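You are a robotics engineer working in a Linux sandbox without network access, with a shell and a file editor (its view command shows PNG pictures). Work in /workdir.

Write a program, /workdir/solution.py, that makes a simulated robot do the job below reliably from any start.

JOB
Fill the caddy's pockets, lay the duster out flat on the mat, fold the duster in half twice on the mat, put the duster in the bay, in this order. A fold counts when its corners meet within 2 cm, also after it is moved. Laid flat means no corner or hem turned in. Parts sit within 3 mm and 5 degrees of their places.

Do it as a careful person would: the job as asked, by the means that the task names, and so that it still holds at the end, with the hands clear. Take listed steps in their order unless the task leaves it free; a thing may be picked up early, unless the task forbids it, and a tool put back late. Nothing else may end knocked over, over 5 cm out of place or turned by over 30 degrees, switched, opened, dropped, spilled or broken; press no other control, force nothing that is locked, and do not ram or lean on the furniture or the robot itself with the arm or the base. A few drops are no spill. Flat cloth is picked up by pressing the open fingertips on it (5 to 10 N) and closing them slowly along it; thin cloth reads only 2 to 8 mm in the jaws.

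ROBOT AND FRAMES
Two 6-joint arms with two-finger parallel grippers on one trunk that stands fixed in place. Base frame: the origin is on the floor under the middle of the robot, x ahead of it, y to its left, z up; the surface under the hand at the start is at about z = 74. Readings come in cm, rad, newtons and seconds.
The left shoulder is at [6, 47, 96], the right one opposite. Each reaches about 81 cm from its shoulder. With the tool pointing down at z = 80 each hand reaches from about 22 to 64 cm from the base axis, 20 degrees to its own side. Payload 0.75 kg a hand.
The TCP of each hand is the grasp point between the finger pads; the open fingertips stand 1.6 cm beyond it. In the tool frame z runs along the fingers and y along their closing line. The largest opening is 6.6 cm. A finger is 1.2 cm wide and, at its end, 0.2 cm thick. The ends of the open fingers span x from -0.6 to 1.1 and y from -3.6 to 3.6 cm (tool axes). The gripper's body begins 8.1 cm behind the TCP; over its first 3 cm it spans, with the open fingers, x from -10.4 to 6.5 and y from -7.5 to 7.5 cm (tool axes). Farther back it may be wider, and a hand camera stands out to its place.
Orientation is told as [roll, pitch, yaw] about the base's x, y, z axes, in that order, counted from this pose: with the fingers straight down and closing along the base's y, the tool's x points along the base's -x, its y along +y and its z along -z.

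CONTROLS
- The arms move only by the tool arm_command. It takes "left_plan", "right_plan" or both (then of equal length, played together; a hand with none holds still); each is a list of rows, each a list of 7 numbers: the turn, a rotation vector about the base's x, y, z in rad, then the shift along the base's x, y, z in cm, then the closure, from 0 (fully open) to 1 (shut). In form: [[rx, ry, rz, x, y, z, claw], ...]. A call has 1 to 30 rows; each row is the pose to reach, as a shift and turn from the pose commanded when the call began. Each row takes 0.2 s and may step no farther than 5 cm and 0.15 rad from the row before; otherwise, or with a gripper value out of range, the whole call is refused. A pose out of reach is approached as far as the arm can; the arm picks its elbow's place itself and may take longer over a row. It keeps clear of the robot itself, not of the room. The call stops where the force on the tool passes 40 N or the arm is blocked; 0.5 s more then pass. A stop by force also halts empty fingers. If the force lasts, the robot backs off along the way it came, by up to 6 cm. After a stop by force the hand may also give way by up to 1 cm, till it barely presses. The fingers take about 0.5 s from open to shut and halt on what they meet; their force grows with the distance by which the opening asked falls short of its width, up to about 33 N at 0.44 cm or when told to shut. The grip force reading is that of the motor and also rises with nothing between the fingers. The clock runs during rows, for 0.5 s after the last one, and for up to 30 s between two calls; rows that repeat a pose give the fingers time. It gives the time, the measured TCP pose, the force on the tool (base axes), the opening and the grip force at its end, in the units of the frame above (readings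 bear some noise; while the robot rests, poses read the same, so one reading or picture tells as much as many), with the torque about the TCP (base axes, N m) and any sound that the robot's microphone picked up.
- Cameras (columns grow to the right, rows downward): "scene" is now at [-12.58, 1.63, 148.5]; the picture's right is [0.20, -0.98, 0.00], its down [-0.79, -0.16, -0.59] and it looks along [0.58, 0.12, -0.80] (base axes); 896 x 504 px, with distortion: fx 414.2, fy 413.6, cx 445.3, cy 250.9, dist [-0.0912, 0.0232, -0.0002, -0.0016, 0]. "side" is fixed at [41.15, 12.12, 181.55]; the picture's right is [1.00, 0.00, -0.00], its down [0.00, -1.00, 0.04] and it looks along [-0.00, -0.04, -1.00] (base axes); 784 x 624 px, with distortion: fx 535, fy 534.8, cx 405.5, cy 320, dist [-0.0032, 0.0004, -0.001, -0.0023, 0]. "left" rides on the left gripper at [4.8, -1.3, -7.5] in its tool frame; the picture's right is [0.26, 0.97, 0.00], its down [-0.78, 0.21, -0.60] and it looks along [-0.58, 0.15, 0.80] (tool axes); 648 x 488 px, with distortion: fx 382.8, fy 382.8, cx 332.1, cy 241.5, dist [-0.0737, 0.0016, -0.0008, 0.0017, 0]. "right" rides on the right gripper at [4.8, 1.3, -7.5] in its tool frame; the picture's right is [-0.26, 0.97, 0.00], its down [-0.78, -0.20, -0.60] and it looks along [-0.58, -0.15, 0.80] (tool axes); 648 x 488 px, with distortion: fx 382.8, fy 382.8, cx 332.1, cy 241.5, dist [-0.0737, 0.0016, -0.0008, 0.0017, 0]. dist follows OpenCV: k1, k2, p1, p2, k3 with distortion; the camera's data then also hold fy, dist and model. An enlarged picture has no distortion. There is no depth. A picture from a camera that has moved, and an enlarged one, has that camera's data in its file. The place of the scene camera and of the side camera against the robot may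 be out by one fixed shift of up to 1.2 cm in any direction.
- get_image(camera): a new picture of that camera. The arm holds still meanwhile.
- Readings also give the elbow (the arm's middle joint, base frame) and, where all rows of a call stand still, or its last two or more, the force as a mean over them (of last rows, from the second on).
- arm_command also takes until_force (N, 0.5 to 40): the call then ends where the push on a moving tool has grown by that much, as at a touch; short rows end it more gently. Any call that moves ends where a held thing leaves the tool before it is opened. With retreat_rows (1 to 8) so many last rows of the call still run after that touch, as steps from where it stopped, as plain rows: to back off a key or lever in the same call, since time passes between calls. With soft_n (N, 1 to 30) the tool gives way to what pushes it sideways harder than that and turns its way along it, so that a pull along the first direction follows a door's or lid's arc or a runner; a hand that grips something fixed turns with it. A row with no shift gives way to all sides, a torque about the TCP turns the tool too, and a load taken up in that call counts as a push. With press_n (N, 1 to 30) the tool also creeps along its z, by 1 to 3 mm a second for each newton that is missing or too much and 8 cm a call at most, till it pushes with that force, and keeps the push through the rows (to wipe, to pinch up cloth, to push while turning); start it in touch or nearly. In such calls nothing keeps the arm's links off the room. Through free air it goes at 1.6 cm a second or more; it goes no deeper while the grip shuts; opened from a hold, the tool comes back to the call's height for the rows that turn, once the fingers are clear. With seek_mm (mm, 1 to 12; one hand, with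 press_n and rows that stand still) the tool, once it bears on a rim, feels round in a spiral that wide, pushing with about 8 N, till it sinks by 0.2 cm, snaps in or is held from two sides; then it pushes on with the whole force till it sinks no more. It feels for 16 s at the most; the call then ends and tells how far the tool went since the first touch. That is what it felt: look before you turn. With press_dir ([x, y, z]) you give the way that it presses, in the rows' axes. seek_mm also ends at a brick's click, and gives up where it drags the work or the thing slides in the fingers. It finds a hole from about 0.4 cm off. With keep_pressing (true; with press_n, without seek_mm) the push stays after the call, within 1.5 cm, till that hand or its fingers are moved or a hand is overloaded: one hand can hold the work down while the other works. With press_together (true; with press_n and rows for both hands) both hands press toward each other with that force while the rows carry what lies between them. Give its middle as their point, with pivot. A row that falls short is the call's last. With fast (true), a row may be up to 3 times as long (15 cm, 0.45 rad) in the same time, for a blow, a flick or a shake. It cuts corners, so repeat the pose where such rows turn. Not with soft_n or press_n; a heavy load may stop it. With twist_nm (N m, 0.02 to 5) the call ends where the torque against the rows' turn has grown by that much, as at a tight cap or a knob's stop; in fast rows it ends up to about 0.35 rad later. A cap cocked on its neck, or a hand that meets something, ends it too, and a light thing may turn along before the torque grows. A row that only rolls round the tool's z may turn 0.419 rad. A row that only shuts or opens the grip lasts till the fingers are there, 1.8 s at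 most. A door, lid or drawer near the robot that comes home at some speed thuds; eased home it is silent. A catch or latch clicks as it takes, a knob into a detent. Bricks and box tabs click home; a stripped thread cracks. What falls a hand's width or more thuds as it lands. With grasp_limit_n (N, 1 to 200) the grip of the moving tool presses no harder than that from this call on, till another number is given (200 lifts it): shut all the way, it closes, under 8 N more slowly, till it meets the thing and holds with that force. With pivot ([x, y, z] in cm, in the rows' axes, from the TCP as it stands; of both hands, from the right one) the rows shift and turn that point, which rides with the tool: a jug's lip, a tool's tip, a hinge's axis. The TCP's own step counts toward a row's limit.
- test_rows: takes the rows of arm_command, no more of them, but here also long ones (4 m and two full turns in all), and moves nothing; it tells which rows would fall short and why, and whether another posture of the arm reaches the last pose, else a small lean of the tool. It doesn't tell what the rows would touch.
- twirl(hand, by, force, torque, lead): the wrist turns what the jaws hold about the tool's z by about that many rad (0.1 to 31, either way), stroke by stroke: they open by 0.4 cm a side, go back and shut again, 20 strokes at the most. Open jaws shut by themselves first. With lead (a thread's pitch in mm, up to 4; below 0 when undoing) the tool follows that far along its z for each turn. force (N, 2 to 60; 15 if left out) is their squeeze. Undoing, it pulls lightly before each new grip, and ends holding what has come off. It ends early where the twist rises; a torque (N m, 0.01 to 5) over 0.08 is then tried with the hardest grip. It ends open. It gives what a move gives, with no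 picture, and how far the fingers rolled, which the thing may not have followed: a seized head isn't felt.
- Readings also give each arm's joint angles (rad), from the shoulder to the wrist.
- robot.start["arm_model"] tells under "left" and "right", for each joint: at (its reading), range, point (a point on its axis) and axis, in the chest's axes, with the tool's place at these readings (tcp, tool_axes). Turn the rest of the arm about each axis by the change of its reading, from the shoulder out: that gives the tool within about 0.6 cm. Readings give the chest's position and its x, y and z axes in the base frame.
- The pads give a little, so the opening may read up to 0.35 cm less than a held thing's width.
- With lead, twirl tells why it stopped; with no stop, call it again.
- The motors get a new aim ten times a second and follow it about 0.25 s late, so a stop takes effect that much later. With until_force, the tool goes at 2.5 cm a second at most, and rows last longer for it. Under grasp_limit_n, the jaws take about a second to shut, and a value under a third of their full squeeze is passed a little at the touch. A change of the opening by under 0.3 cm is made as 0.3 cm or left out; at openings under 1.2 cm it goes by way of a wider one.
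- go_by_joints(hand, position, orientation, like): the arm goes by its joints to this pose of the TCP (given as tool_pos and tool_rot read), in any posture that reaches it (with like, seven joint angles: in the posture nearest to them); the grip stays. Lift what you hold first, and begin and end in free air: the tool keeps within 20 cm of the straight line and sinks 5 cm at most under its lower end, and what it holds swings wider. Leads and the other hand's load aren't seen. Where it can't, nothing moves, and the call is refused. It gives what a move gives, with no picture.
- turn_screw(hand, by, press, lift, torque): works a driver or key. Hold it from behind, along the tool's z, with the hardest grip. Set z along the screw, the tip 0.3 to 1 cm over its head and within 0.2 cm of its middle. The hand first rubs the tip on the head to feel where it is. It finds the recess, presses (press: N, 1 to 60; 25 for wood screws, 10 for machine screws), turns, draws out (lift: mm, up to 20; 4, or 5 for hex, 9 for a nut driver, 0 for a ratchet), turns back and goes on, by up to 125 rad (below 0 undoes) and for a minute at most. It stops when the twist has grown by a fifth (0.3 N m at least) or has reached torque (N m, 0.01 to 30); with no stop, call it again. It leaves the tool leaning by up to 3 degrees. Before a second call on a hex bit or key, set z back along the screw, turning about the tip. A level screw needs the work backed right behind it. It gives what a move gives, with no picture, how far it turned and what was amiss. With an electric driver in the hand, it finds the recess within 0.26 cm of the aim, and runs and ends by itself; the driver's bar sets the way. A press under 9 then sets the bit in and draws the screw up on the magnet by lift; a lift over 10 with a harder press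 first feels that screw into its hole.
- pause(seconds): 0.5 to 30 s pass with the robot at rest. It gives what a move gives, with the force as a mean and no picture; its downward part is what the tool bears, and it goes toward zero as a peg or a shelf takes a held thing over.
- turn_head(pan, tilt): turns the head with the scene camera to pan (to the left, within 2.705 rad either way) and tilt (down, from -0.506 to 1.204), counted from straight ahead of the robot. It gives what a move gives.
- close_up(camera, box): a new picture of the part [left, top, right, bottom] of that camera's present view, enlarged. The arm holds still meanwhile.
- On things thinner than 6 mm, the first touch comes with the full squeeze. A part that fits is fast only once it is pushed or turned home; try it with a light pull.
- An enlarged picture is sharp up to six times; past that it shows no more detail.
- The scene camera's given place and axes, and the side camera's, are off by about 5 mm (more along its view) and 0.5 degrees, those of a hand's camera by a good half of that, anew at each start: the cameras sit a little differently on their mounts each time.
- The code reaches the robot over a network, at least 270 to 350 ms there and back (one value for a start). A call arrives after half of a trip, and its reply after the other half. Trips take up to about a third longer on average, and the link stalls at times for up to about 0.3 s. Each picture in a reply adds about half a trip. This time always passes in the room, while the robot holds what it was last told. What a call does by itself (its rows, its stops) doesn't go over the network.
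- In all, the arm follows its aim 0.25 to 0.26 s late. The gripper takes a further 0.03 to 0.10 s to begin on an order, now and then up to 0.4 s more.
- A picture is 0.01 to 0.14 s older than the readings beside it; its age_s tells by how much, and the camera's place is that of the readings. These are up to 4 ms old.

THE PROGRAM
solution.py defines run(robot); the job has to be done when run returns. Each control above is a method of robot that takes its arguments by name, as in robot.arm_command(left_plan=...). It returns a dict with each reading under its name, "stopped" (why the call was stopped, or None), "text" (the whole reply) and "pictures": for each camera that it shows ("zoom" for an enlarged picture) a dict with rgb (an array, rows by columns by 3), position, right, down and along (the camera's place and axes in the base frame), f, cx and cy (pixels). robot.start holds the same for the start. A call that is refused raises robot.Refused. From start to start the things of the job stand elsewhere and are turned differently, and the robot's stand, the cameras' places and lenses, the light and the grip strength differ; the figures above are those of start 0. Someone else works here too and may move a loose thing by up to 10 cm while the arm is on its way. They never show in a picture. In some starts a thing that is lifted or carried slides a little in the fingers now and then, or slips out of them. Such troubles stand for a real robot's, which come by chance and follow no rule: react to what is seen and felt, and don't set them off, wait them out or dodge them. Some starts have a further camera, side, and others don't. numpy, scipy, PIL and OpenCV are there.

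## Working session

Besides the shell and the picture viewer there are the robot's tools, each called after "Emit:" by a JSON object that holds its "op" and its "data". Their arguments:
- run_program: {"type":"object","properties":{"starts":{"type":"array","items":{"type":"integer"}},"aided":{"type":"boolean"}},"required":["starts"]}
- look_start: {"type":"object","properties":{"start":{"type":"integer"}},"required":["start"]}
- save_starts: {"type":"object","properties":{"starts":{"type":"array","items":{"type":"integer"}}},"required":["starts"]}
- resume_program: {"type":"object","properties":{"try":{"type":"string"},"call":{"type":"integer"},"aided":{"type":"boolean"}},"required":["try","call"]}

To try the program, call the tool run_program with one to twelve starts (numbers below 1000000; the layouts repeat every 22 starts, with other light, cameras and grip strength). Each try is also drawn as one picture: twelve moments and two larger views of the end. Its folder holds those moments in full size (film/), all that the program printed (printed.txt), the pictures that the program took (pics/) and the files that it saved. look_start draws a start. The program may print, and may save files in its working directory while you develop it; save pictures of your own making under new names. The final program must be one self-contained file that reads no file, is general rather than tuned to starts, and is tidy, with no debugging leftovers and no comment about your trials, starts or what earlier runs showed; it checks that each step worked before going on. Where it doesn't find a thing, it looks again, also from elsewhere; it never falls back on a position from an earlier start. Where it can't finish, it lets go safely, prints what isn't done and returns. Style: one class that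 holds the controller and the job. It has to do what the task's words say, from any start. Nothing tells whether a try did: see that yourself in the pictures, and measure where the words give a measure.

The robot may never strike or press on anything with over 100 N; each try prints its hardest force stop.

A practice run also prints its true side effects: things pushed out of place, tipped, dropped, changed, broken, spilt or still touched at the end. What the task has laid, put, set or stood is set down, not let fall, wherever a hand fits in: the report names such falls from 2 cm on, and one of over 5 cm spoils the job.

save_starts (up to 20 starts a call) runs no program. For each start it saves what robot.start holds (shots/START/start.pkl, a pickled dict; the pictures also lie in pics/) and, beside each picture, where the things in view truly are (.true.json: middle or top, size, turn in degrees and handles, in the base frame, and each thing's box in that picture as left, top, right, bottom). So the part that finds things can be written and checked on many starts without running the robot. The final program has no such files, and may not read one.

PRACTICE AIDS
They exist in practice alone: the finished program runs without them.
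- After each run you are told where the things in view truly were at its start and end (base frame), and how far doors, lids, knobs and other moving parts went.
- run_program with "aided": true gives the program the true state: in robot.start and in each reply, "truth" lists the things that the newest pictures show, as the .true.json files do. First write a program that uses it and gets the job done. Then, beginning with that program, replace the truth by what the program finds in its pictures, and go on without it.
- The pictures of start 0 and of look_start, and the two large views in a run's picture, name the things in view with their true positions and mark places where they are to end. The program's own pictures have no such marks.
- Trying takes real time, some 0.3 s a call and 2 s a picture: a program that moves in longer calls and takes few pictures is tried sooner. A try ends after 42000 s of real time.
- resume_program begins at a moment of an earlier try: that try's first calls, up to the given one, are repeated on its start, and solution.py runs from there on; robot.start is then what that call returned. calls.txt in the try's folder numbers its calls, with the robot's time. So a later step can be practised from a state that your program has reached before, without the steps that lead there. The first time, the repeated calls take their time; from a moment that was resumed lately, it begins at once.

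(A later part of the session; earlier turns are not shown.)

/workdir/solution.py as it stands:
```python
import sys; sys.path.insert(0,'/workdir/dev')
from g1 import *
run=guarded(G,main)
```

```bash
cd /workdir; for r in runs/05[3-9]_* runs/06?_* runs/07?_*; do echo "== $r $(grep -h import $r/solution.py | tail -1)"; grep -h -E "ERR" $r/log.txt 2>/dev/null | cut -d']' -f2- | cut -c1-130 | head -9; done | head -230
```

```text
== runs/053_start9 from z2 import *
 ERR fold1 [-0.8 -0.3 -0.1] [-0.3 -0.2 -0.1] top 1.8
 ERR hang2 max 5.3 top 17.3 | inL [ 0.39 -1.8  -1.2 ] | inR [-2.71 -3.29 -3.2 ] | outR [-0.01 -3.8  -1.6 ]
 ERR touch2 max 5.4 top 10.7 | inL [ 0.1  0.4 -0.2] | inR [-5.   -1.38 -0.2 ] | outR [-0.6 -0.8  0. ]
 ERR down2 max 5.5 top 5.1 | inL [-0.1  0.5 -0.2] | inR [-5.01 -1.98 -0.5 ] | outR [-0.5 -0.9 -0.5]
 ERR fold2 max 5.6 top 3.9 | inL [ 0.   0.4 -0.2] | inR [-4.91 -2.18 -0.4 ] | outR [-0.5 -1.1 -0.4]
 ERR open max 5.6 top 2.6 | inL [ 0.   0.4 -0.2] | inR [-4.91 -2.38 -0.4 ] | outR [-0.4 -1.1 -0.4]
 ERR shut max 5.5 top 2.5 | inL [-0.2  0.6 -0.2] | inR [-4.51 -2.88 -0.3 ] | outR [-0.4 -1.  -0.3]
 ERR dragged max 5.6 top 7.2 | inL [-0.2  0.7 -0.2] | inR [-5.01 -2.18 -0.2 ] | outR [-0.6 -1.  -0.2]
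 ERR downbay max 4.8 top 4.1 | inL [-0.59  1.7   0.8 ] | inR [-2.99  3.31  1.9 ] | outR [-1.   0.1 -0.6]
== runs/054_start9 from z3 import *
 ERR fold1 [-1.2 -0.3  0. ] [-0.4  0.  -0.1] top 2.1
 ERR hang2 max 4.2 top 21.1 z4 5.6 | L3 [-3.1   1.01 -1.5 ] | L2 [-0.79  2.8   0.  ] | L1 [-1.39  3.9  -0.4 ]
 ERR fold2 max 3.1 top 2.4 z4 0.3 | L3 [-2.4  -1.29  0.5 ] | L2 [-0.4  0.7  0. ] | L1 [-0.4  0.9 -0.2]
 ERR open max 3.0 top 2.4 z4 0.4 | L3 [-2.4  -1.29  0.6 ] | L2 [-0.3  0.7 -0.2] | L1 [-0.4  0.8 -0.3]
 ERR shut max 2.7 top 2.4 z4 1.3 | L3 [-2.6   0.31  0.8 ] | L2 [-0.9  0.2 -1.2] | L1 [-1.   0.4 -1.3]
 ERR lifted max 6.4 top 6.2 z4 5.4 | L3 [-2.4   0.31  0.8 ] | L2 [-0.2 -1.1 -5. ] | L1 [-0.3 -0.7 -5.2]
 ERR down max 4.8 top 3.6 z4 3.0 | L3 [-2.5   0.21  0.6 ] | L2 [ 0.6  1.2 -2.5] | L1 [ 0.61  1.6  -2.8 ]
 ERR edge max 4.5 top 2.8 z4 0.2 | L3 [-1.7  -0.99 -0.1 ] | L2 [0.81 2.5  0.2 ] | L1 [0.81 2.8  0.  ]
 ERR open max 4.5 top 2.8 z4 0.2 | L3 [-1.7  -0.99 -0.1 ] | L2 [0.81 2.5  0.2 ] | L1 [0.81 2.8  0.  ]
== runs/055_start9 from z4 import *
 ERR fold1 [ 0.31  3.9  -0.5 ] [-0.91 -1.5  -0.1 ] top 2.6
 ERR crimped max 28.5 top 3.8 z3 0.1 | L4 [ 0.49 -3.9   0.4 ] | L2 [ -1.3 -28.5   0. ] | L1 [ -0.19 -27.3    0.1 ]
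 ERR crimped max 24.0 top 4.8 z3 0.1 | L4 [ 0.49 -3.5   0.5 ] | L2 [ -1.38 -24.     0.  ] | L1 [ -0.08 -22.8    0.1 ]
 ERR hang2 max 6.0 top 20.6 z3 6.4 | L4 [-3.1   1.31  0.7 ] | L2 [-1.7  -0.49 -0.7 ] | L1 [ 1.09 -2.9   0.2 ]
 ERR down2 max 4.3 top 5.9 z3 0.1 | L4 [-2.9   0.31  0.3 ] | L2 [-1.5   0.11  0.  ] | L1 [ 0.59 -2.1   0.  ]
 ERR fold2 max 4.3 top 4.7 z3 0.1 | L4 [-2.9   0.41  0.3 ] | L2 [-1.5   0.11  0.  ] | L1 [ 0.59 -2.1   0.  ]
 ERR open max 4.4 top 4.6 z3 0.1 | L4 [-2.9   0.41  0.3 ] | L2 [-1.5   0.21  0.1 ] | L1 [ 0.69 -2.1   0.  ]
 ERR shut max 5.3 top 4.1 z3 0.1 | L4 [-2.8   0.31  0.1 ] | L2 [-1.5  -0.19  0.  ] | L1 [ 1.39 -2.9   0.  ]
 ERR hangb max 5.5 top 20.4 z3 5.3 | L4 [-1.7   1.11  0.4 ] | L2 [-1.1 -0.2 -0.3] | L1 [ 1.79 -3.11  1.2 ]
== runs/056_start9 from q1 import *
 ERR hang max 3.4 top 22.3 | inL [ 0.5 -0.8 -0.9] | inR [-1.71 -1.99 -1.1 ] | outR [-1.31 -3.1   0.2 ]
 ERR p0.0 d4.0 r0.6 l0.0  max 3.5 top 3.5 | inL [-0.2  0.2 -0.6] | inR [-3.1  -1.39 -0.4 ] | outR [-2.21 -2.69 -0.6 ]
 ERR p-0.4 d4.0 r0.6 l0.0  max 6.1 top 3.4 | inL [-1.2 -0.2 -0.4] | inR [-2.81 -2.19  0.2 ] | outR [-2.72 -5.39 -0.4 ]
 ERR p0.4 d4.0 r0.6 l0.0  max 5.7 top 4.2 | inL [-0.9  0.6 -0.2] | inR [-3.3  -0.29  0.6 ] | outR [-4.21 -3.79 -0.2 ]
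 ERR p0.0 d8 r0.3 l0.0  max 6.2 top 4.2 | inL [-0.9  0.4  0. ] | inR [-3.91 -2.59  0.  ] | outR [-3.62 -4.99  0.  ]
 ERR free max 6.3 top 3.9 | inL [-0.9  0.4  0. ] | inR [-4.01 -2.79  0.  ] | outR [-3.72 -5.09  0.  ]
== runs/057_start9 from q2 import *
 ERR clasped max 27.3 top 4.9 | inL [-0.7 -0.1 -0.1] | inR [ -3.39 -27.09   1.6 ] | outR [ -2.99 -26.19   4.7 ]
 ERR dragged max 27.7 top 6.0 | inL [-0.7  0.1 -0.1] | inR [ -4.19 -27.19   2.8 ] | outR [ -3.89 -26.09   5.8 ]
 ERR high mid max 22.1 top 15.8 | inL [-0.8  0.1 -0.1] | inR [ -3.76 -16.29  12.8 ] | outR [ -3.45 -15.29  15.6 ]
 ERR high max 6.6 top 5.6 | inL [-0.8  0.  -0.1] | inR [-3.32 -5.29  2.1 ] | outR [-2.51 -3.69  4.8 ]
 ERR back max 27.7 top 5.6 | inL [-0.7  0.2  0. ] | inR [ -4.19 -27.19   2.7 ] | outR [ -3.49 -25.49   5.5 ]
 ERR low mid max 17.7 top 7.8 | inL [-0.7  0.2  0. ] | inR [ -4.06 -16.59   4.6 ] | outR [ -2.65 -15.29   7.5 ]
 ERR low max 6.3 top 5.1 | inL [-0.7  0.1  0. ] | inR [-3.52 -4.89  1.9 ] | outR [-2.01 -3.39  4.7 ]
 ERR free max 5.4 top 4.1 | inL [-0.7  0.1  0. ] | inR [-2.51 -3.29  3.5 ] | outR [-0.7  1.   1.8]
== runs/058_start9 from q3 import *
 ERR clasped max 29.1 top 3.9 | inL [-0.7 -0.3 -0.1] | inR [ -2.2  -28.89   2.9 ] | outR [ -1.9  -28.49   3.7 ]
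 ERR dragged max 28.9 top 4.6 | inL [-0.8 -0.2 -0.1] | inR [ -3.3  -28.49   3.6 ] | outR [ -2.9  -27.99   4.4 ]
 ERR mid max 22.1 top 14.0 | inL [-0.8 -0.2 -0.1] | inR [ -3.56 -16.99  13.6 ] | outR [ -3.26 -16.89  13.8 ]
 ERR near max 10.9 top 9.2 | inL [-0.8 -0.2 -0.1] | inR [-2.62 -5.69  8.9 ] | outR [-1.92 -4.59  9.  ]
 ERR down max 5.5 top 5.1 | inL [-0.7 -0.2 -0.1] | inR [-2.71 -3.79  3.  ] | outR [-1.81 -1.59  4.4 ]
 ERR down max 5.5 top 5.1 | inL [-0.7 -0.2 -0.1] | inR [-2.71 -3.79  3.  ] | outR [-1.8  -1.39  4.4 ]
 ERR free max 4.5 top 3.9 | inL [-0.8 -0.2 -0.2] | inR [-3.39  2.91  0.3 ] | outR [-1.19  3.5   0.3 ]
 ERR clasped max 5.0 top 4.1 | inL [-0.7 -0.3 -0.1] | inR [-4.2  -0.69  2.4 ] | outR [-1.99  3.21  0.1 ]
 ERR clasp4 max 5.0 top 4.1 | inL [-0.7 -0.3 -0.1] | inR [-4.2  -0.69  2.4 ] | outR [-1.99  3.21  0.1 ]
== runs/059_start9 from q4 import *
 ERR clasped max 28.8 top 3.8 | inL [-0.7  0.4  0. ] | inR [ -2.8  -27.59   1.8 ] | outR [ -4.4  -27.98   3.2 ]
 ERR leftend max 26.8 top 6.4 | inL [-0.8  0.4  0. ] | inR [  0.91 -25.9    4.9 ] | outR [ -0.29 -25.5    6.3 ]
 ERR near max 7.3 top 9.2 | inL [-0.8  0.5  0. ] | inR [-1.5  -0.39  6.2 ] | outR [-2.6   0.81  6.8 ]
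 ERR down max 5.6 top 5.1 | inL [-0.8  0.4  0. ] | inR [-2.09  2.01  1.8 ] | outR [-3.29  3.41  2.9 ]
 ERR down max 5.6 top 5.1 | inL [-0.8  0.4  0. ] | inR [-2.09  2.01  1.8 ] | outR [-3.29  3.41  2.9 ]
 ERR free max 6.5 top 3.3 | inL [-0.8  0.5  0. ] | inR [-1.49  2.21  0.1 ] | outR [-3.98  5.11  0.5 ]
 ERR open max 6.6 top 3.2 | inL [-0.8  0.5  0. ] | inR [-1.39  2.2   0.  ] | outR [-3.98  5.21  0.5 ]
 ERR shut max 6.6 top 3.4 | inL [-0.7  0.6  0. ] | inR [-0.69  2.2   0.1 ] | outR [-3.48  5.61  0.5 ]
 ERR dragged max 6.6 top 7.6 | inL [-1.   0.7  0. ] | inR [-0.79  1.7   0.  ] | outR [-4.28  5.01  0.5 ]
== runs/060_start9 from q5 import *
 ERR clasped max 28.0 top 4.7 | inL [-0.7  0.  -0.1] | inR [ -2.09 -27.29   3.6 ] | outR [ -2.6  -27.49   4.5 ]
 ERR leftend max 28.1 top 5.4 | inL [-0.8  0.3  0. ] | inR [  0.71 -26.9    4.7 ] | outR [ -0.19 -27.3    5.3 ]
 ERR mid max 17.5 top 15.1 | inL [-0.8  0.4  0. ] | inR [ -2.24 -10.09  12.3 ] | outR [-2.13 -9.99 14.  ]
 ERR down max 5.1 top 4.8 | inL [-0.8  0.4  0. ] | inR [-2.8   0.21  1.4 ] | outR [-4.29  2.01  1.9 ]
 ERR free max 5.5 top 5.1 | inL [-0.8  0.4  0. ] | inR [-2.7   0.31  0.6 ] | outR [-4.69  2.42  1.6 ]
 ERR slid 0 max 5.5 top 4.5 | inL [-0.7  0.4  0. ] | inR [-2.1   0.41  0.7 ] | outR [-4.29  3.01  1.6 ]
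 ERR slid 1 max 5.5 top 4.5 | inL [-0.7  0.5  0. ] | inR [-2.    0.51  0.7 ] | outR [-4.19  3.31  1.5 ]
 ERR slid 2 max 5.5 top 4.5 | inL [-0.8  0.5  0. ] | inR [-2.    0.61  0.7 ] | outR [-3.99  3.51  1.5 ]
 ERR end max 5.5 top 4.5 | inL [-0.8  0.5  0. ] | inR [-2.    0.61  0.7 ] | outR [-3.99  3.51  1.5 ]
== runs/061_start9 from q6 import *
 ERR f3 max 28.3 top 4.3 | inL [-0.7 -0.3 -0.1] | inR [ -0.5 -28.3  -0.1] | outR [ -0.2 -28.1   0. ]
 ERR back max 29.7 top 2.0 | inL [-0.7 -0.2 -0.1] | inR [  0.2 -29.7  -0.1] | outR [  0.5 -29.5   0. ]
 ERR f9 max 29.3 top 3.4 | inL [-0.7  0.2  0. ] | inR [ -0.6 -29.1   0. ] | outR [ -0.3 -28.8   0.1]
 ERR back max 29.5 top 2.6 | inL [-0.7  0.2  0. ] | inR [ -1.  -29.3   0. ] | outR [ -0.8 -29.1   0.1]
 ERR f16 max 29.4 top 1.8 | inL [-0.7  0.2  0. ] | inR [ -1.  -29.2   0. ] | outR [ -0.8 -29.    0.1]
 ERR back max 29.4 top 1.7 | inL [-0.7  0.3  0. ] | inR [ -1.3 -29.1   0. ] | outR [ -1.1 -28.9   0.1]
 ERR shut max 25.2 top 4.7 | inL [-0.5  0.2  0. ] | inR [ -1.49 -24.99   0.  ] | outR [ -1.29 -24.7    0.1 ]
 ERR up max 24.3 top 4.3 | inL [-0.2  0.3 -0.1] | inR [ -0.08 -24.    -0.1 ] | outR [  0.72 -22.5    0.  ]
 ERR hang max 6.2 top 21.7 | inL [ 0.7 -1.3 -0.3] | inR [-0.91 -4.1  -4.5 ] | outR [ 0.08 -5.5  -2.7 ]
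== runs/062_start9 from q7 import *
 ERR nip shut max 26.9 top 3.3 | inL [-0.7  0.4  0. ] | inR [ -0.19 -26.5    0.  ] | outR [  0.01 -26.2    0.1 ]
 ERR nip up max 28.1 top 2.9 | inL [-0.9  1.1  0. ] | inR [ -0.29 -27.     0.  ] | outR [  0.01 -26.7    0.1 ]
 ERR f2 hang max 19.1 top 18.2 | inL [ 1.72  4.79 -1.1 ] | inR [ -4.45 -13.28  -1.1 ] | outR [ 1.5  -1.01  3.7 ]
 ERR f2 down max 17.6 top 4.6 | inL [-1.17  8.2  -1.5 ] | inR [-2.23 -9.39 -1.5 ] | outR [ 3.78 -5.71 -0.4 ]
 ERR f2 free max 17.6 top 4.4 | inL [-1.37  8.2  -1.3 ] | inR [-2.43 -9.39 -1.3 ] | outR [ 3.48 -5.81  0.  ]
 ERR scoop shut max 17.4 top 4.0 | inL [-2.47  9.01 -0.4 ] | inR [-2.73 -8.39 -0.4 ] | outR [ 2.68 -4.71  1.4 ]
 ERR scoop up max 17.5 top 4.1 | inL [-2.07  9.11 -0.3 ] | inR [-3.03 -8.39 -0.3 ] | outR [ 2.58 -4.91  1.5 ]
 ERR dragged max 17.6 top 8.5 | inL [-3.17 10.01 -0.4 ] | inR [-4.03 -7.59 -0.4 ] | outR [ 1.89 -4.11  0.9 ]
 ERR downbay max 16.8 top 4.7 | inL [-3.76 12.51 -2.8 ] | inR [-7.49  3.53 -2.8 ] | outR [-0.41 -3.8  -0.5 ]
== runs/063_start9 from q8 import *
 ERR seed max 29.3 top 3.0 | inL [-0.4 -0.3 -0.1] | inR [ -2.3  -29.19  -0.1 ] | outR [ -2.1  -28.89   0.  ]
 ERR seeded max 28.7 top 3.6 | inL [-0.3 -0.4 -0.1] | inR [ -1.3 -28.7  -0.1] | outR [ -1.1 -28.4   0.1]
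 ERR nip shut max 24.0 top 5.2 | inL [-0.1 -0.1 -0.1] | inR [ -0.88 -24.    -0.1 ] | outR [ -0.68 -23.7    0.1 ]
 ERR nip up max 24.2 top 6.3 | inL [-0.2  0.  -0.1] | inR [ -1.28 -24.2   -0.1 ] | outR [ -1.08 -23.9    0.1 ]
 ERR f2 hang max 4.1 top 20.4 | inL [-0.61 -2.7  -0.4 ] | inR [-1.31 -3.3  -1.7 ] | outR [ 1.19 -3.9  -0.6 ]
 ERR f2 down max 2.4 top 4.8 | inL [-0.1 -0.2 -0.1] | inR [-0.5  0.3 -0.2] | outR [ 0.99 -1.6  -0.3 ]
 ERR f2 free max 2.5 top 2.2 | inL [-0.2 -0.1 -0.2] | inR [-0.6  0.4 -0.2] | outR [ 0.89 -1.6  -0.4 ]
 ERR scoop shut max 2.5 top 3.4 | inL [-0.3  0.2  0. ] | inR [-0.7  0.5 -0.1] | outR [ 1.1 -1.3 -0.2]
 ERR scoop up max 2.3 top 4.7 | inL [-0.2  0.2 -0.1] | inR [-0.6  0.5 -0.2] | outR [ 1.  -1.1 -0.3]
== runs/064_start9 from q9 import *
 ERR seed max 29.2 top 3.0 | inL [-0.4 -0.3 -0.1] | inR [ -2.2  -29.09  -0.1 ] | outR [ -2.   -28.79   0.  ]
 ERR seeded max 27.7 top 4.6 | inL [-0.4 -0.4 -0.1] | inR [ -1.  -27.7  -0.1] | outR [ -0.7 -27.5   0. ]
 ERR nip shut max 23.7 top 5.3 | inL [ 0.5  1.4 -0.4] | inR [  0.62 -22.3   -0.4 ] | outR [  1.33 -21.4   -0.3 ]
 ERR nip up max 24.1 top 6.7 | inL [ 0.61  1.9  -0.2 ] | inR [  0.72 -22.2   -0.2 ] | outR [  1.63 -21.01  -0.1 ]
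 ERR r0 hang max 5.7 top 17.1 | inL [ 1.6  -1.21 -2.8 ] | inR [ 0.69 -2.1  -3.5 ] | outR [ 4.59 -3.12 -1.3 ]
 ERR r0 down max 5.0 top 5.4 | inL [ 1.61  2.29 -0.6 ] | inR [ 0.91  2.5  -0.6 ] | outR [ 4.8  -0.62 -0.5 ]
 ERR r1.1 hang max 5.8 top 17.2 | inL [ 0.7 -1.1 -2.9] | inR [-0.5 -0.4 -4.1] | outR [ 2.59 -4.31 -2.8 ]
 ERR r1.1 down max 5.5 top 5.2 | inL [ 1.11  1.9  -0.8 ] | inR [-0.29  2.8  -0.8 ] | outR [ 4.2  -0.31 -0.7 ]
 ERR r-.5 hang max 5.3 top 19.0 | inL [ 0.1 -0.8 -3. ] | inR [-0.8 -0.7 -3.8] | outR [ 3.59 -2.11 -1.1 ]
== runs/065_start9 from q10 import *
 ERR seed max 29.2 top 3.0 | inL [-0.4 -0.3 -0.1] | inR [ -1.1 -29.2  -0.1] | outR [ -0.8 -28.9   0. ]
 ERR seeded max 28.3 top 3.7 | inL [-0.4 -0.3 -0.1] | inR [ -0.6 -28.3  -0.1] | outR [ -0.3 -28.1   0. ]
 ERR nip shut max 24.1 top 4.7 | inL [-0.3 -0.1 -0.2] | inR [ -1.28 -24.1   -0.2 ] | outR [ -0.98 -23.7    0.  ]
 ERR nip up max 24.2 top 5.7 | inL [-0.3 -0.1 -0.2] | inR [ -1.68 -24.09  -0.2 ] | outR [ -1.28 -23.7    0.  ]
 ERR phi.45 hang max 4.7 top 19.5 | inL [-1.31 -2.9  -0.6 ] | inR [-2.01 -3.29 -1.5 ] | outR [ 1.48 -4.51 -0.1 ]
 ERR phi.45 down max 5.9 top 4.5 | inL [-0.3  0.1 -0.1] | inR [-0.4  0.6 -0.2] | outR [ 3.59 -3.81  0.  ]
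 ERR base down max 5.3 top 4.3 | inL [-0.6  0.2  0. ] | inR [-1.   0.4  0. ] | outR [ 3.19 -2.91  0.1 ]
 ERR shallow down max 5.4 top 4.3 | inL [-0.5  0.1  0. ] | inR [-1.4  0.7  0.1] | outR [ 2.99 -2.41  0.1 ]
 ERR shallow.45 down max 7.6 top 4.7 | inL [-0.2 -0.1 -0.1] | inR [-1.   0.6  0.1] | outR [ 4.38 -4.82  0.2 ]
== runs/066_start9 from q11 import *
 ERR seed max 28.7 top 3.2 | inL [-0.3 -0.1 -0.1] | inR [ -2.6  -28.59  -0.1 ] | outR [ -2.4  -28.09   0.1 ]
 ERR seeded max 28.0 top 4.0 | inL [-0.3 -0.1 -0.1] | inR [ -1.9  -27.89  -0.1 ] | outR [ -1.69 -27.29   0.1 ]
 ERR nip shut max 22.0 top 4.7 | inL [-0.3 -0.1 -0.1] | inR [ -1.28 -22.    -0.1 ] | outR [ -0.77 -20.5    0.8 ]
 ERR nip up max 21.5 top 5.6 | inL [-0.3  0.  -0.1] | inR [ -1.17 -21.5   -0.1 ] | outR [ -0.57 -19.9    0.2 ]
 ERR phi-.4 hang max 4.9 top 20.3 | inL [ 0.09 -2.6  -0.3 ] | inR [-0.41 -3.7  -1.  ] | outR [ 0.68 -4.8  -0.2 ]
 ERR phi-.4 down max 1.8 top 4.5 | inL [ 0.1 -0.3 -0.1] | inR [-0.3 -0.1 -0.2] | outR [ 0.79 -1.5  -0.2 ]
 ERR shallow-.4 down max 1.7 top 4.7 | inL [ 0.3 -0.2  0. ] | inR [ 0.1 -0.1 -0.1] | outR [ 1.  -1.4 -0.2]
 ERR phi-.7 down max 1.8 top 5.4 | inL [ 0.1 -0.3 -0.6] | inR [-0.7 -0.5 -0.3] | outR [ 0.8 -1.3 -0.8]
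 ERR phi-.2 down max 1.9 top 4.4 | inL [ 0.3 -0.1 -0.1] | inR [ 0.2 -0.2 -0.2] | outR [ 1.09 -1.5  -0.2 ]
== runs/067_start9 from r1 import *
 ERR fold1 [-1.3  1.2  0. ] [0.81 1.7  0.  ] top 2.6
 ERR nip max 22.7 top 6.0 | inL [-0.9  1.4  0. ] | inR [  0.93 -20.3    0.  ] | outR [ -0.37 -21.3    0.1 ]
 ERR down max 8.8 top 5.0 | inL [-0.49  1.5  -0.6 ] | inR [-1.21 -1.6  -0.6 ] | outR [-8.11 -2.97 -0.2 ]
 ERR fold2 max 8.9 top 3.4 | inL [-0.7  1.4 -0.4] | inR [-1.11 -1.8  -0.5 ] | outR [-8.11 -3.57 -0.5 ]
== runs/068_start9 from r2 import *
 ERR arch max 22.4 top 3.8 | inL [-0.7 -0.4 -0.1] | inR [ -1.08 -22.4   -0.1 ] | outR [ -0.88 -22.2    0.1 ]
 ERR arch free max 22.9 top 3.9 | inL [-0.8 -0.4 -0.1] | inR [ -0.78 -22.9   -0.1 ] | outR [ -0.48 -22.7    0.  ]
 ERR open max 24.0 top 3.7 | inL [-0.7 -0.3 -0.1] | inR [ -0.48 -24.    -0.1 ] | outR [ -0.28 -23.8    0.  ]
 ERR held max 22.2 top 5.3 | inL [-0.7 -0.2 -0.1] | inR [ -2.78 -21.99  -0.1 ] | outR [ -2.48 -21.89   0.  ]
 ERR hang max 4.4 top 18.7 | inL [-0.51 -1.8  -0.5 ] | inR [-0.71 -2.7   2.8 ] | outR [-0.41 -2.7   3.5 ]
 ERR down max 8.9 top 4.9 | inL [-0.  -0.6 -0.1] | inR [-0.73 -7.2  -0.1 ] | outR [-1.13 -8.8  -0.1 ]
 ERR down max 8.9 top 4.8 | inL [-0.01 -3.8  -0.5 ] | inR [-0.62 -6.7  -0.5 ] | outR [-1.73 -8.69 -0.5 ]
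 ERR free max 7.7 top 4.8 | inL [-0.61 -3.1  -1.4 ] | inR [-1.92 -5.29 -1.3 ] | outR [-3.02 -6.89 -1.4 ]
== runs/069_start9 from r3 import *
 ERR turned max 29.3 top 1.7 | inL [-0.1 -0.8 -0.1] | inR [ 23.64 -17.28  -0.1 ] | outR [ 23.54 -16.98   0.1 ] | spans [29.03 28.9
== runs/070_start9 from r3 import *
 ERR turned max 29.0 top 1.7 | inL [-0.  -0.8 -0.1] | inR [ 25.85 -13.19  -0.1 ] | outR [ 25.76 -12.79   0.1 ] | spans [28.76 28.6
 ERR turned max 29.4 top 1.5 | inL [ 0.3 -0.5 -0.1] | inR [29.29 -2.3  -0.1 ] | outR [29.09 -2.    0.  ] | spans [29.16 29.05]
 ERR seed max 29.5 top 3.4 | inL [ 0.3 -0.2 -0.1] | inR [29.49 -1.6  -0.1 ] | outR [29.2 -1.4  0. ] | spans [29.23 29.23]
 ERR nip max 25.5 top 3.8 | inL [ 0.1 -0.3 -0.1] | inR [25.39 -1.89 -0.1 ] | outR [24.4  -1.18  0.  ] | spans [24.42 25.34]
 ERR hang max 9.0 top 17.9 | inL [-0.31 -3.5  -2.8 ] | inR [ 3.58 -5.11 -2.8 ] | outR [1.91 2.19 2.1 ] | spans [3.59 4.22]
 ERR down max 8.7 top 3.3 | inL [ 2.78 -5.21  0.  ] | inR [ 4.88 -5.52  1.8 ] | outR [-0.4  1.1  0. ] | spans [1.17 2.78]
 ERR free max 8.7 top 3.0 | inL [ 2.78 -5.21  0.  ] | inR [ 4.88 -5.52  1.8 ] | outR [-0.3  1.2  0. ] | spans [1.24 2.78]
 ERR turned max 8.8 top 2.8 | inL [5.21 3.38 0.3 ] | inR [5.92 4.38 2.  ] | outR [-1.3 -0.3  0. ] | spans [1.33 2.09]
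== runs/071_start9 from r3 import *
 ERR turned max 29.4 top 1.6 | inL [-0.  -0.7 -0.1] | inR [ 26.25 -13.19  -0.1 ] | outR [ 26.16 -12.89   0.  ] | spans [29.16 29.0
 ERR turned max 29.5 top 1.5 | inL [ 0.3 -0.6 -0.1] | inR [29.5 -1.  -0.1] | outR [29.3 -0.8  0. ] | spans [29.31 29.2 ]
 ERR seed max 28.7 top 3.8 | inL [ 0.4 -0.3 -0.1] | inR [28.7 -1.  -0.1] | outR [28.6 -0.8  0. ] | spans [28.61 28.31]
 ERR nip max 22.3 top 4.6 | inL [ 0.1 -0.3 -0.1] | inR [22.3  -0.28 -0.1 ] | outR [22.    0.32  0.  ] | spans [22.  22.2]
 ERR hang max 4.0 top 18.8 | inL [ 0.5  0.6 -0.4] | inR [ 2.8   1.09 -0.6 ] | outR [3.41 1.99 0.3 ] | spans [3.96 2.36]
 ERR down max 3.6 top 4.3 | inL [ 2.4  -1.11  0.  ] | inR [ 3.4  -0.11  0.  ] | outR [3.6  0.19 0.1 ] | spans [3.61 1.41]
 ERR free max 4.1 top 2.8 | inL [ 2.9  -1.11  0.  ] | inR [ 4.1  -0.41  0.  ] | outR [2.2  1.09 0.  ] | spans [2.46 1.39]
== runs/072_start9 from r4 import *
 ERR turned max 29.5 top 1.9 | inL [ 0.3 -0.5 -0.1] | inR [29.5 -1.2 -0.1] | outR [29.3 -0.9  0. ] | spans [29.31 29.21]
 ERR seed max 29.2 top 4.2 | inL [ 0.4 -0.  -0.1] | inR [29.21  1.5  -0.1 ] | outR [29.01  1.6   0.  ] | spans [29.05 28.84]
 ERR nip max 23.4 top 4.7 | inL [-0.3 -0.2 -0.1] | inR [23.01  1.62 -0.1 ] | outR [21.61  2.22  0.  ] | spans [21.72 23.38]
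 ERR hang max 4.8 top 19.0 | inL [ 1.6   0.59 -1.  ] | inR [ 0.91  4.3  -1.4 ] | outR [0.12 4.8  0.1 ] | spans [4.8  3.79]
 ERR A 45 max 11.2 top 4.6 | inL [8.31 1.47 0.  ] | inR [9.72 5.47 0.  ] | outR [7.82 6.87 0.  ] | spans [10.41  4.24]
 ERR hang max 5.4 top 19.0 | inL [ 2.9  -1.31 -1.  ] | inR [ 1.21  2.   -1.8 ] | outR [-0.79  2.6  -0.2 ] | spans [2.73 3.8 ]
 ERR B 45 roll.2 max 7.5 top 4.1 | inL [ 4.1  -0.41  0.  ] | inR [7.21 1.97 0.2 ] | outR [5.11 4.18 0.  ] | spans [6.61 3.93]
 ERR hang max 5.0 top 18.8 | inL [ 2.3  -0.71 -0.5 ] | inR [ 0.71  1.5  -2.1 ] | outR [-1.19  2.9  -0.2 ] | spans [3.14 3.16]
 ERR C steep max 5.1 top 5.8 | inL [ 1.8  -0.11  0.  ] | inR [4.41 2.48 0.2 ] | outR [2.12 4.59 0.  ] | spans [5.06 3.68]
== runs/073_start9 from r5 import *
 ERR turned max 29.3 top 1.8 | inL [-0.4 -0.7 -0.1] | inR [ 18.62 -22.56  -0.1 ] | outR [ 18.62 -22.26   0.  ] | spans [29.03 28.9
 ERR turned max 29.4 top 1.4 | inL [ 0.3 -0.6 -0.1] | inR [29.19 -3.3  -0.1 ] | outR [28.89 -3.1   0.  ] | spans [29.06 29.02]
 ERR nip max 24.5 top 4.3 | inL [-1.  -0.7  0. ] | inR [23.5  -0.78  0.  ] | outR [19.71  2.13  0.  ] | spans [19.82 24.5 ]
 ERR hang max 7.1 top 19.3 | inL [ 1.8  -1.41 -2.  ] | inR [ 4.4   1.28 -2.2 ] | outR [3.91 4.09 2.  ] | spans [6.   3.75]
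 ERR down max 6.0 top 6.7 | inL [ 2.39 -1.51  0.  ] | inR [3.7  1.09 0.  ] | outR [-0.29  3.9   0.  ] | spans [3.91 2.91]
 ERR drag5 max 6.7 top 4.2 | inL [ 2.09 -1.61  0.  ] | inR [3.   1.19 0.  ] | outR [-1.29  4.2   0.  ] | spans [4.4  2.94]
 ERR drag12 max 6.8 top 4.8 | inL [ 2.09 -1.61  0.  ] | inR [2.9  1.29 0.  ] | outR [-1.29  4.3   0.  ] | spans [4.49 3.01]
 ERR hang max 6.6 top 19.0 | inL [ 1.6  -1.31 -1.6 ] | inR [ 3.5   0.89 -1.8 ] | outR [3.01 3.89 2.2 ] | spans [5.39 2.91]
 ERR down4 max 5.9 top 8.1 | inL [ 2.2  -1.01  0.  ] | inR [3.1  1.19 0.  ] | outR [-0.69  4.1   0.  ] | spans [4.16 2.38]
== runs/074_start9 from r6 import *
 ERR turned max 29.1 top 1.7 | inL [-0.3 -0.7 -0.1] | inR [ 18.42 -22.56  -0.1 ] | outR [ 18.42 -22.16   0.  ] | spans [28.82 28.7
 ERR turned max 29.5 top 1.6 | inL [ 0.3 -0.6 -0.1] | inR [29.39 -2.5  -0.1 ] | outR [29.19 -2.3   0.  ] | spans [29.28 29.16]
 ERR seed held max 29.3 top 2.9 | inL [ 0.3 -0.4 -0.1] | inR [29.19 -2.8  -0.1 ] | outR [28.99 -2.6   0.  ] | spans [29.11 28.99]
 ERR nip held max 23.4 top 6.5 | inL [ 0.2 -0.4 -0.1] | inR [23.19 -2.88 -0.1 ] | outR [22.49 -2.38  0.1 ] | spans [22.62 23.12]
 ERR ridge max 22.5 top 2.8 | inL [ 0.3 -0.4 -0.1] | inR [22.29 -3.18 -0.1 ] | outR [21.69 -2.58  0.  ] | spans [21.84 22.17]
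 ERR astride max 22.1 top 2.6 | inL [ 0.1 -0.4 -0.1] | inR [21.89 -2.88 -0.1 ] | outR [21.19 -2.37  0.  ] | spans [21.32 21.93]
 ERR held max 19.4 top 4.7 | inL [ 0.4 -0.  -0.1] | inR [19.29 -2.27 -0.1 ] | outR [18.3  -1.36  0.  ] | spans [18.35 19.03]
 ERR hang max 4.7 top 18.0 | inL [ 1.6  -0.31 -0.4 ] | inR [ 3.5  -0.71 -3.  ] | outR [ 3.9   0.69 -1.8 ] | spans [4.35 3.24]
 ERR down max 4.2 top 3.5 | inL [ 1.  -1.1 -0.1] | inR [ 3.89 -1.61 -0.1 ] | outR [ 3.   -0.11 -0.1 ] | spans [3.   2.94]
== runs/075_start9 from r7 import *
 ERR turned max 29.1 top 1.7 | inL [-0.3 -0.8 -0.1] | inR [ 20.13 -21.07  -0.1 ] | outR [ 20.13 -20.77   0.  ] | spans [28.92 28.7
 ERR turned max 29.4 top 1.5 | inL [ 0.2 -0.6 -0.1] | inR [29.29 -2.7  -0.1 ] | outR [29.09 -2.4   0.  ] | spans [29.19 29.17]
 ERR seed max 29.3 top 3.4 | inL [ 0.3 -0.3 -0.1] | inR [29.29 -1.7  -0.1 ] | outR [29.09 -1.6   0.  ] | spans [29.14 29.03]
 ERR nip max 25.9 top 3.6 | inL [ 0.2 -0.3 -0.1] | inR [25.79 -2.29 -0.1 ] | outR [24.3  -1.08  0.  ] | spans [24.32 25.67]
 ERR hang max 10.1 top 18.5 | inL [-0.42 -5.1  -3.4 ] | inR [ 5.58 -5.12 -3.4 ] | outR [3.21 2.39 2.4 ] | spans [4.66 6.  ]
 ERR down max 9.9 top 3.4 | inL [ 0.18 -5.7   0.  ] | inR [ 7.48 -6.43  0.1 ] | outR [3.4  1.09 0.  ] | spans [3.57 7.33]
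 ERR free max 9.7 top 3.7 | inL [ 0.18 -5.6   0.  ] | inR [ 7.58 -6.03  0.2 ] | outR [2.51 1.49 0.  ] | spans [2.92 7.41]
== runs/076_start9 from r8 import *
 ERR arch max 22.7 top 4.0 | inL [-0.8 -0.3 -0.1] | inR [ -0.98 -22.7   -0.1 ] | outR [ -0.68 -22.5    0.1 ] | spans [22.51 22.4 ]
 ERR arch free max 23.6 top 4.0 | inL [-0.7 -0.3 -0.1] | inR [ -0.78 -23.6   -0.1 ] | outR [ -0.58 -23.4    0.  ] | spans [23.41 2
 ERR astride max 23.6 top 4.0 | inL [-0.7 -0.3 -0.1] | inR [ -0.78 -23.6   -0.1 ] | outR [ -0.58 -23.4    0.  ] | spans [23.41 23.
 ERR held max 21.2 top 5.3 | inL [-0.5  0.3  0. ] | inR [ -1.67 -20.69   0.  ] | outR [ -1.87 -20.89   0.1 ] | spans [20.98 21.03]
 ERR hang max 7.3 top 16.1 | inL [ 0.49 -2.6  -0.4 ] | inR [ 1.98 -4.61 -4.  ] | outR [ 2.18 -5.81 -3.8 ] | spans [7.27 4.38]
 ERR down max 5.0 top 16.0 | inL [-0.51 -2.   -0.4 ] | inR [ 0.59 -2.8  -3.8 ] | outR [ 0.49 -3.2  -3.8 ] | spans [4.99 3.66]
 ERR free max 10.8 top 7.9 | inL [ 1.98 -4.61  0.4 ] | inR [ 3.87 -8.61  0.  ] | outR [  3.56 -10.21   0.  ] | spans [10.82  4.45]
== runs/077_start9 from r9 import *
 ERR turned max 29.1 top 1.8 | inL [-0.3 -0.7 -0.1] | inR [ 20.53 -20.67  -0.1 ] | outR [ 20.53 -20.37   0.  ] | spans [28.92 28.8
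 ERR turned max 29.5 top 1.6 | inL [ 0.3 -0.7 -0.1] | inR [29.49 -1.5  -0.1 ] | outR [29.3 -1.3  0. ] | spans [29.32 29.21]
 ERR seed held max 29.1 top 2.0 | inL [ 0.4 -0.5 -0.1] | inR [29.1 -1.1 -0.1] | outR [28.9 -0.9  0. ] | spans [28.91 28.7 ]
 ERR mid held max 25.0 top 4.0 | inL [-0.  -0.3 -0.2] | inR [25.   -0.79 -0.2 ] | outR [24.8  -0.59 -0.1 ] | spans [24.81 25.  ]
 ERR ridge max 27.1 top 2.4 | inL [-0.  -0.4 -0.2] | inR [27.1  -0.49 -0.2 ] | outR [26.9  -0.29 -0.1 ] | spans [26.9 27.1]
 ERR astride max 27.1 top 2.4 | inL [-0.  -0.4 -0.2] | inR [27.1  -0.49 -0.2 ] | outR [26.9  -0.29 -0.1 ] | spans [26.9 27.1]
 ERR held max 23.5 top 4.1 | inL [ 0.1 -0.1 -0.1] | inR [23.41  2.32 -0.1 ] | outR [23.21  2.52  0.  ] | spans [23.35 23.43]
 ERR hang max 3.5 top 17.4 | inL [ 1.1  0.5 -0.6] | inR [ 2.3   1.29 -0.3 ] | outR [2.91 1.89 0.4 ] | spans [3.49 1.47]
 ERR down max 1.5 top 3.4 | inL [ 0.9 -0.   0.2] | inR [1.1 0.9 0.2] | outR [0.7 1.3 0.3] | spans [1.51 0.92]
== runs/078_start9 from r10 import *
 ERR start max 1.5 top 1.9 | inL [0.  0.9 0.2] | inR [-0.9  1.   0.2] | outR [-1.3  0.7  0.4] | spans [1.53 0.91]
 ERR scoop 2.5 max 1.4 top 3.3 | inL [0.  0.9 0.1] | inR [-0.9  1.   0.2] | outR [-1.2  0.7  0.3] | spans [1.42 0.91]
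 ERR towed max 1.6 top 8.8 | inL [-0.2  0.9  0.2] | inR [-1.1  0.9  0.2] | outR [-1.4  0.6  0.4] | spans [1.57 0.9 ]
 ERR laid max 1.4 top 1.9 | inL [0.  0.9 0.2] | inR [-0.9  1.   0.2] | outR [-1.2  0.6  0.4] | spans [1.4  0.91]
```

```bash
cd /workdir; cat dev/q8.py dev/q10.py dev/q11.py dev/r10.py; for r in runs/078* runs/079* runs/08[1-9]_* runs/09[0-3]_*; do echo "== $r $(grep -h import $r/solution.py | tail -1)"; grep -h -E "ERR" $r/log.txt 2>/dev/null | cut -d']' -f2- | cut -c1-130 | grep -v -E "turned|max [12][0-9]\." | head -12; done
```

```text
from q7 import *
class Q8(Q7):
    def seed(s,h,sh,lift=4.):
        u=toward(sh.yaw); c=sh.corners[1:3].mean(0); P=s.stance(h,at_height(c+1.2*u,.3),sh.yaw,gap=6.5)
        s.pinch({h:P},6.5,c+7*u); s.look(h,'seed',c+7*u)
        s.travel({h:[(P[0]+lift*UP,),(P[0]+.5*UP,),(None,None,2.),(P[0]+6*UP,)]},speed=9); s.look(h,'seeded',c+7*u)
def main(j):
    sh=strip_state(j); h=R_; u=toward(sh.yaw); c=sh.corners[1:3].mean(0)+8.*u
    j.seed(h,sh); j.nip(h,c,sh.yaw)
    if j.opening(h)<.28: return
    j.hang_lay(h,np.array([38.,-14.]),tag='f2')
    if j.spread_of()>4: return
    p=j.see_shape(); v=across(toward(p.yaw))
    j.nip(h,p.corners[2:].mean(0)+(4.8-3.25)*v+.7*toward(p.yaw),p.yaw,slide=3.25,roll=.05,tag='scoop')
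    j.bay2(p); j.pic('bay',j.bay_centre())
from q9 import *
class Q10(Q9):
    def relay2(s,h,end,tag,phi=0.,pts=((22,16,0),(19,12.5,.18),(7,8.5,.42),(1.5,3.4,.6),(0,1.2,.6)),lean=0.,shake=0.,speed=10,look=False):
        v=toward(np.pi/2-phi); a=s.tip(h)[:2]; ah=(0,-SIDE[h])
        way=lambda b,z,r:(end+b*v,z,turn(level(-r*across(v)))@tool_axes(0.,lean),ah)
        top=way(*pts[0])
        s.carry({h:[((a+top[0])/2,11.,tool_axes(0.,lean),ah),(top[0],17.,top[2],ah)]},speed=14,rest=3)
        if shake:
            g=s.goal(h)[0]; s.travel({h:[(g+shake*UP,),(g,)]*3},speed=24,rest=3)
        if look: s.pic(tag+' hang',top[0],14.); s.note('   hang length %.1f'%s.hang_len(h))
        s.lay_down({h:[way(*p) for p in pts]},speed); s.pic(tag+' down',end+6*v)
SHALLOW=((25,14.3,0),(13,12.,.2),(6,8.,.42),(1.5,3.4,.6),(0,1.2,.6))
ROLLED=((22,15,.9),(19,12.,.9),(7,8.,.8),(1.5,3.4,.6),(0,1.2,.6))
def main(j):
    sh=strip_state(j); h=R_; u=toward(sh.yaw); c=sh.corners[1:3].mean(0)+8.*u
    j.seed(h,sh); j.nip(h,c,sh.yaw)
    if j.opening(h)<.26: return
    end=np.array([35.,-21.])
    j.relay2(h,end,'phi.45',phi=.45,look=True)
    j.relay2(h,end,'base')
    j.relay2(h,end,'shallow',pts=SHALLOW)
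    j.relay2(h,end,'shallow.45',phi=.45,pts=SHALLOW)
    j.relay2(h,end,'rolled',pts=ROLLED,look=True)
    j.relay2(h,end,'lean.4',lean=.4,look=True)
    j.relay2(h,end,'lean-.3',lean=-.3,look=True)
    j.relay2(h,end,'shake',shake=4.,look=True)
    j.relay2(h,end,'phi.8',phi=.8)
    j.let_go([h],np.array([0,-3.])); j.pic('free',end+[0,6])
from q10 import *
def main(j):
    sh=strip_state(j); h=R_; u=toward(sh.yaw); c=sh.corners[1:3].mean(0)+8.*u
    j.seed(h,sh); j.nip(h,c,sh.yaw)
    if j.opening(h)<.26: return
    end=np.array([43.,-18.])
    j.relay2(h,end,'phi-.4',phi=-.4,look=True)
    j.relay2(h,end,'shallow-.4',phi=-.4,pts=SHALLOW)
    j.relay2(h,end,'phi-.7',phi=-.7)
    j.relay2(h,end,'phi-.2',phi=-.2)
    j.relay2(h,end,'phi-.4 lean-.25',phi=-.4,lean=-.25)
    j.relay2(h,end,'phi-.4',phi=-.4)
    j.let_go([h],np.array([0,-3.])); j.pic('free',end+[0,6])
from r9 import *
def packet_state(j):
    j.restore('/workdir/runs/077_start9/s58.pkl'); j.n=0; j.log=[]
    for k in('first_force','hem_along','limit'): vars(j).pop(k,None)
    sh=j.see_shape(); j.err4('start'); return sh
class R10(R9):
    def scoop2(s,sh,pin,force=3,h=R_):
        gap=pin+1.3; v=across(toward(sh.yaw)); spot=sh.corners[2:].mean(0)+(pin-gap/2)*v
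        pose=s.stance(h,at_height(spot,.4),sh.yaw,gap=gap,roll=.2/gap); s.come_down({h:pose},gap,5.); place=s.goal(h)[0]
        G=np.r_[[gap]*4,np.arange(gap-.5,1.5,-.5),1.3,.55,0.]; S=np.r_[G[1:],0.]
        s.travel({h:[(place+level((gap-a)/2*v),None,g) for g,a in zip(G,S)]},press_n=force,press_dir=[0,0,-1]); s.take_up([h]); s.pic('scoop %.1f'%pin,sh.centre)
    def pleat(s,sh,gap=4.,h=R_):
        v=across(toward(sh.yaw)); pose=s.stance(h,at_height(sh.corners[2:].mean(0)+1.3*v,.4),sh.yaw+np.pi/2,gap=gap)
        s.come_down({h:pose},gap,5.); s.gather({h:0.},press_n=3,press_dir=[0,0,-1]); s.take_up([h]); s.pic('pleat',sh.centre)
    def tow(s,sh,pleat=False,h=R_):
        p=s.tip(h)[:2]; v=across(toward(sh.yaw)); A=lambda t:(tool_axes(sh.yaw+np.pi/2,t) if pleat else tool_axes(sh.yaw,0.,t))
        s.carry({h:[(p-3*v,4.,A(.3),(0,1)),(p-8*v,7.,A(.6),(0,1))]},speed=10); s.pic('towed',p-2*v)
        s.lay_down({h:[(p-b*v,z,A(.6),(0,1)) for b,z in ((11.5,4.6),(14,1.3))]},9)
        if pleat: s.smooth_out({h:-v})
        else: s.let_go([h],-2*v)
        sh=s.see_shape(); s.err4('laid'); return sh
    def back(s,sh):
        s.draw_along(R_,sh.centre+[0,2.],np.array([40.,-4.])-sh.centre); sh=s.see_shape(); s.err4('back'); return sh
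def main(j):
    sh=packet_state(j)
    j.scoop2(sh,2.5); sh=j.back(j.tow(sh))
    j.pleat(sh); sh=j.back(j.tow(sh,True))
    if j.spread_of()>5: return
    j.locate_caddy(); j.scoop2(sh,3.); j.lay_in_bay(sh); j.packet_look('bay',j.bay_centre(),FLOOR)
== runs/078_start9 from r10 import *
 ERR start max 1.5 top 1.9 | inL [0.  0.9 0.2] | inR [-0.9  1.   0.2] | outR [-1.3  0.7  0.4] | spans [1.53 0.91]
 ERR scoop 2.5 max 1.4 top 3.3 | inL [0.  0.9 0.1] | inR [-0.9  1.   0.2] | outR [-1.2  0.7  0.3] | spans [1.42 0.91]
 ERR towed max 1.6 top 8.8 | inL [-0.2  0.9  0.2] | inR [-1.1  0.9  0.2] | outR [-1.4  0.6  0.4] | spans [1.57 0.9 ]
 ERR laid max 1.4 top 1.9 | inL [0.  0.9 0.2] | inR [-0.9  1.   0.2] | outR [-1.2  0.6  0.4] | spans [1.4  0.91]
 ERR back max 1.4 top 1.9 | inL [-0.1  0.8  0.1] | inR [-0.9  0.9  0.2] | outR [-1.2  0.5  0.4] | spans [1.36 0.81]
 ERR pleat max 1.0 top 1.5 | inL [0.  0.8 0.1] | inR [-0.6  0.8  0.2] | outR [-0.8  0.2  0.4] | spans [0.92 0.61]
 ERR towed max 1.0 top 1.5 | inL [0.  0.8 0.1] | inR [-0.6  0.8  0.2] | outR [-0.8  0.2  0.4] | spans [0.92 0.61]
 ERR laid max 1.0 top 1.5 | inL [0.  0.8 0.1] | inR [-0.6  0.8  0.2] | outR [-0.8  0.2  0.4] | spans [0.92 0.61]
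 ERR back max 1.2 top 1.5 | inL [0.  0.9 0.1] | inR [-0.7  0.9  0.2] | outR [-0.8  0.2  0.4] | spans [0.92 0.71]
 ERR scoop 3.0 max 1.2 top 3.3 | inL [0.  0.8 0.1] | inR [-0.7  0.9  0.2] | outR [-0.8  0.3  0.4] | spans [0.94 0.71]
 ERR bay max 0.8 top 2.1 | inL [0.1 0.5 0.1] | inR [-0.5  0.6  0.2] | outR [-0.6  0.2  0.4] | spans [0.75 0.62]
== runs/079_start9 from u1 import *
 ERR fold1 [ 1.7  -0.91  0.  ] [-0.3 -0.9 -0.1] top 1.9
== runs/081_start13 from v1 import *
 ERR hang max 6.9 top 18.0 [ 2.51 -2.18] [ 5.81 -2.16] [ 4.8  -0.47]
 ERR free max 8.1 top 3.4 [ 2.21 -1.79] [4.9  0.43] [-2.92  2.58]
== runs/082_start13 from v2 import *
== runs/083_start13 from w1 import *
== runs/084_start13 from w1 import *
== runs/085_start13 from w2 import *
 ERR hang max 4.7 top 18.0 [ 0.01 -1.7 ] [ 2.21 -1.99] [ 3.4  -0.28]
 ERR free max 4.8 top 3.2 [ 1.33 -4.59] [ 3.71 -2.18] [ 1.2  -0.19]
 ERR hand max 4.8 top 3.2 [ 1.33 -4.59] [ 3.71 -2.18] [ 1.2  -0.19]
== runs/086_start13 from w3 import *
 ERR hang max 5.0 top 19.3 [ 0.91 -1.59] [ 3.4  -0.48] [4.8  0.53]
 ERR free max 3.8 top 2.3 [ 3.01 -2.08] [ 3.8  -0.17] [1.89 1.31]
 ERR hand max 3.8 top 2.3 [ 3.01 -2.08] [ 3.8  -0.17] [1.89 1.31]
== runs/087_start13 from w4 import *
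== runs/088_start13 from w5 import *
 ERR hang max 4.5 top 19.5 [ 0.2 -0.1] [2.49 1.32] [4.39 1.13]
 ERR free max 2.2 top 2.4 [ 0.6 -0.1] [1.79 1.21] [1.29 1.21]
== runs/089_start13 from w6 import *
 ERR hang max 6.2 top 17.4 [-0.48 -2.3 ] [ 2.32 -2.98] [ 4.1  -0.67]
 ERR free max 9.8 top 3.0 [ 4.13 -4.57] [ 8.33 -5.14] [ 4.5  -0.47]
== runs/090_start13 from w7 import *
 ERR hang max 8.8 top 17.2 [-0.09 -1.4 ] [ 5.52 -3.06] [ 5.7  -0.26]
 ERR fold2 max 3.9 top 3.1 [ 0.53 -3.9 ] [ 2.52 -2.28] [-0.29 -1.5 ]
 ERR hand max 3.9 top 3.1 [ 0.53 -3.9 ] [ 2.52 -2.28] [-0.29 -1.5 ]
== runs/091_start13 from w7 import *
== runs/092_start13 from w8 import *
 ERR hang max 6.8 top 16.6 [-0.1 -0.7] [ 1.83 -4.19] [ 2.92 -3.18]
 ERR fold2 max 6.5 top 2.1 [ 1.2  -0.49] [ 5.72 -3.06] [ 4.82 -2.57]
 ERR hand max 6.5 top 2.1 [ 1.2  -0.49] [ 5.72 -3.06] [ 4.82 -2.57]
== runs/093_start13 from w9 import *
```

```bash
cd /workdir; python3 dev/pv2.py hand 048,052 6 15
```

```text
14
```

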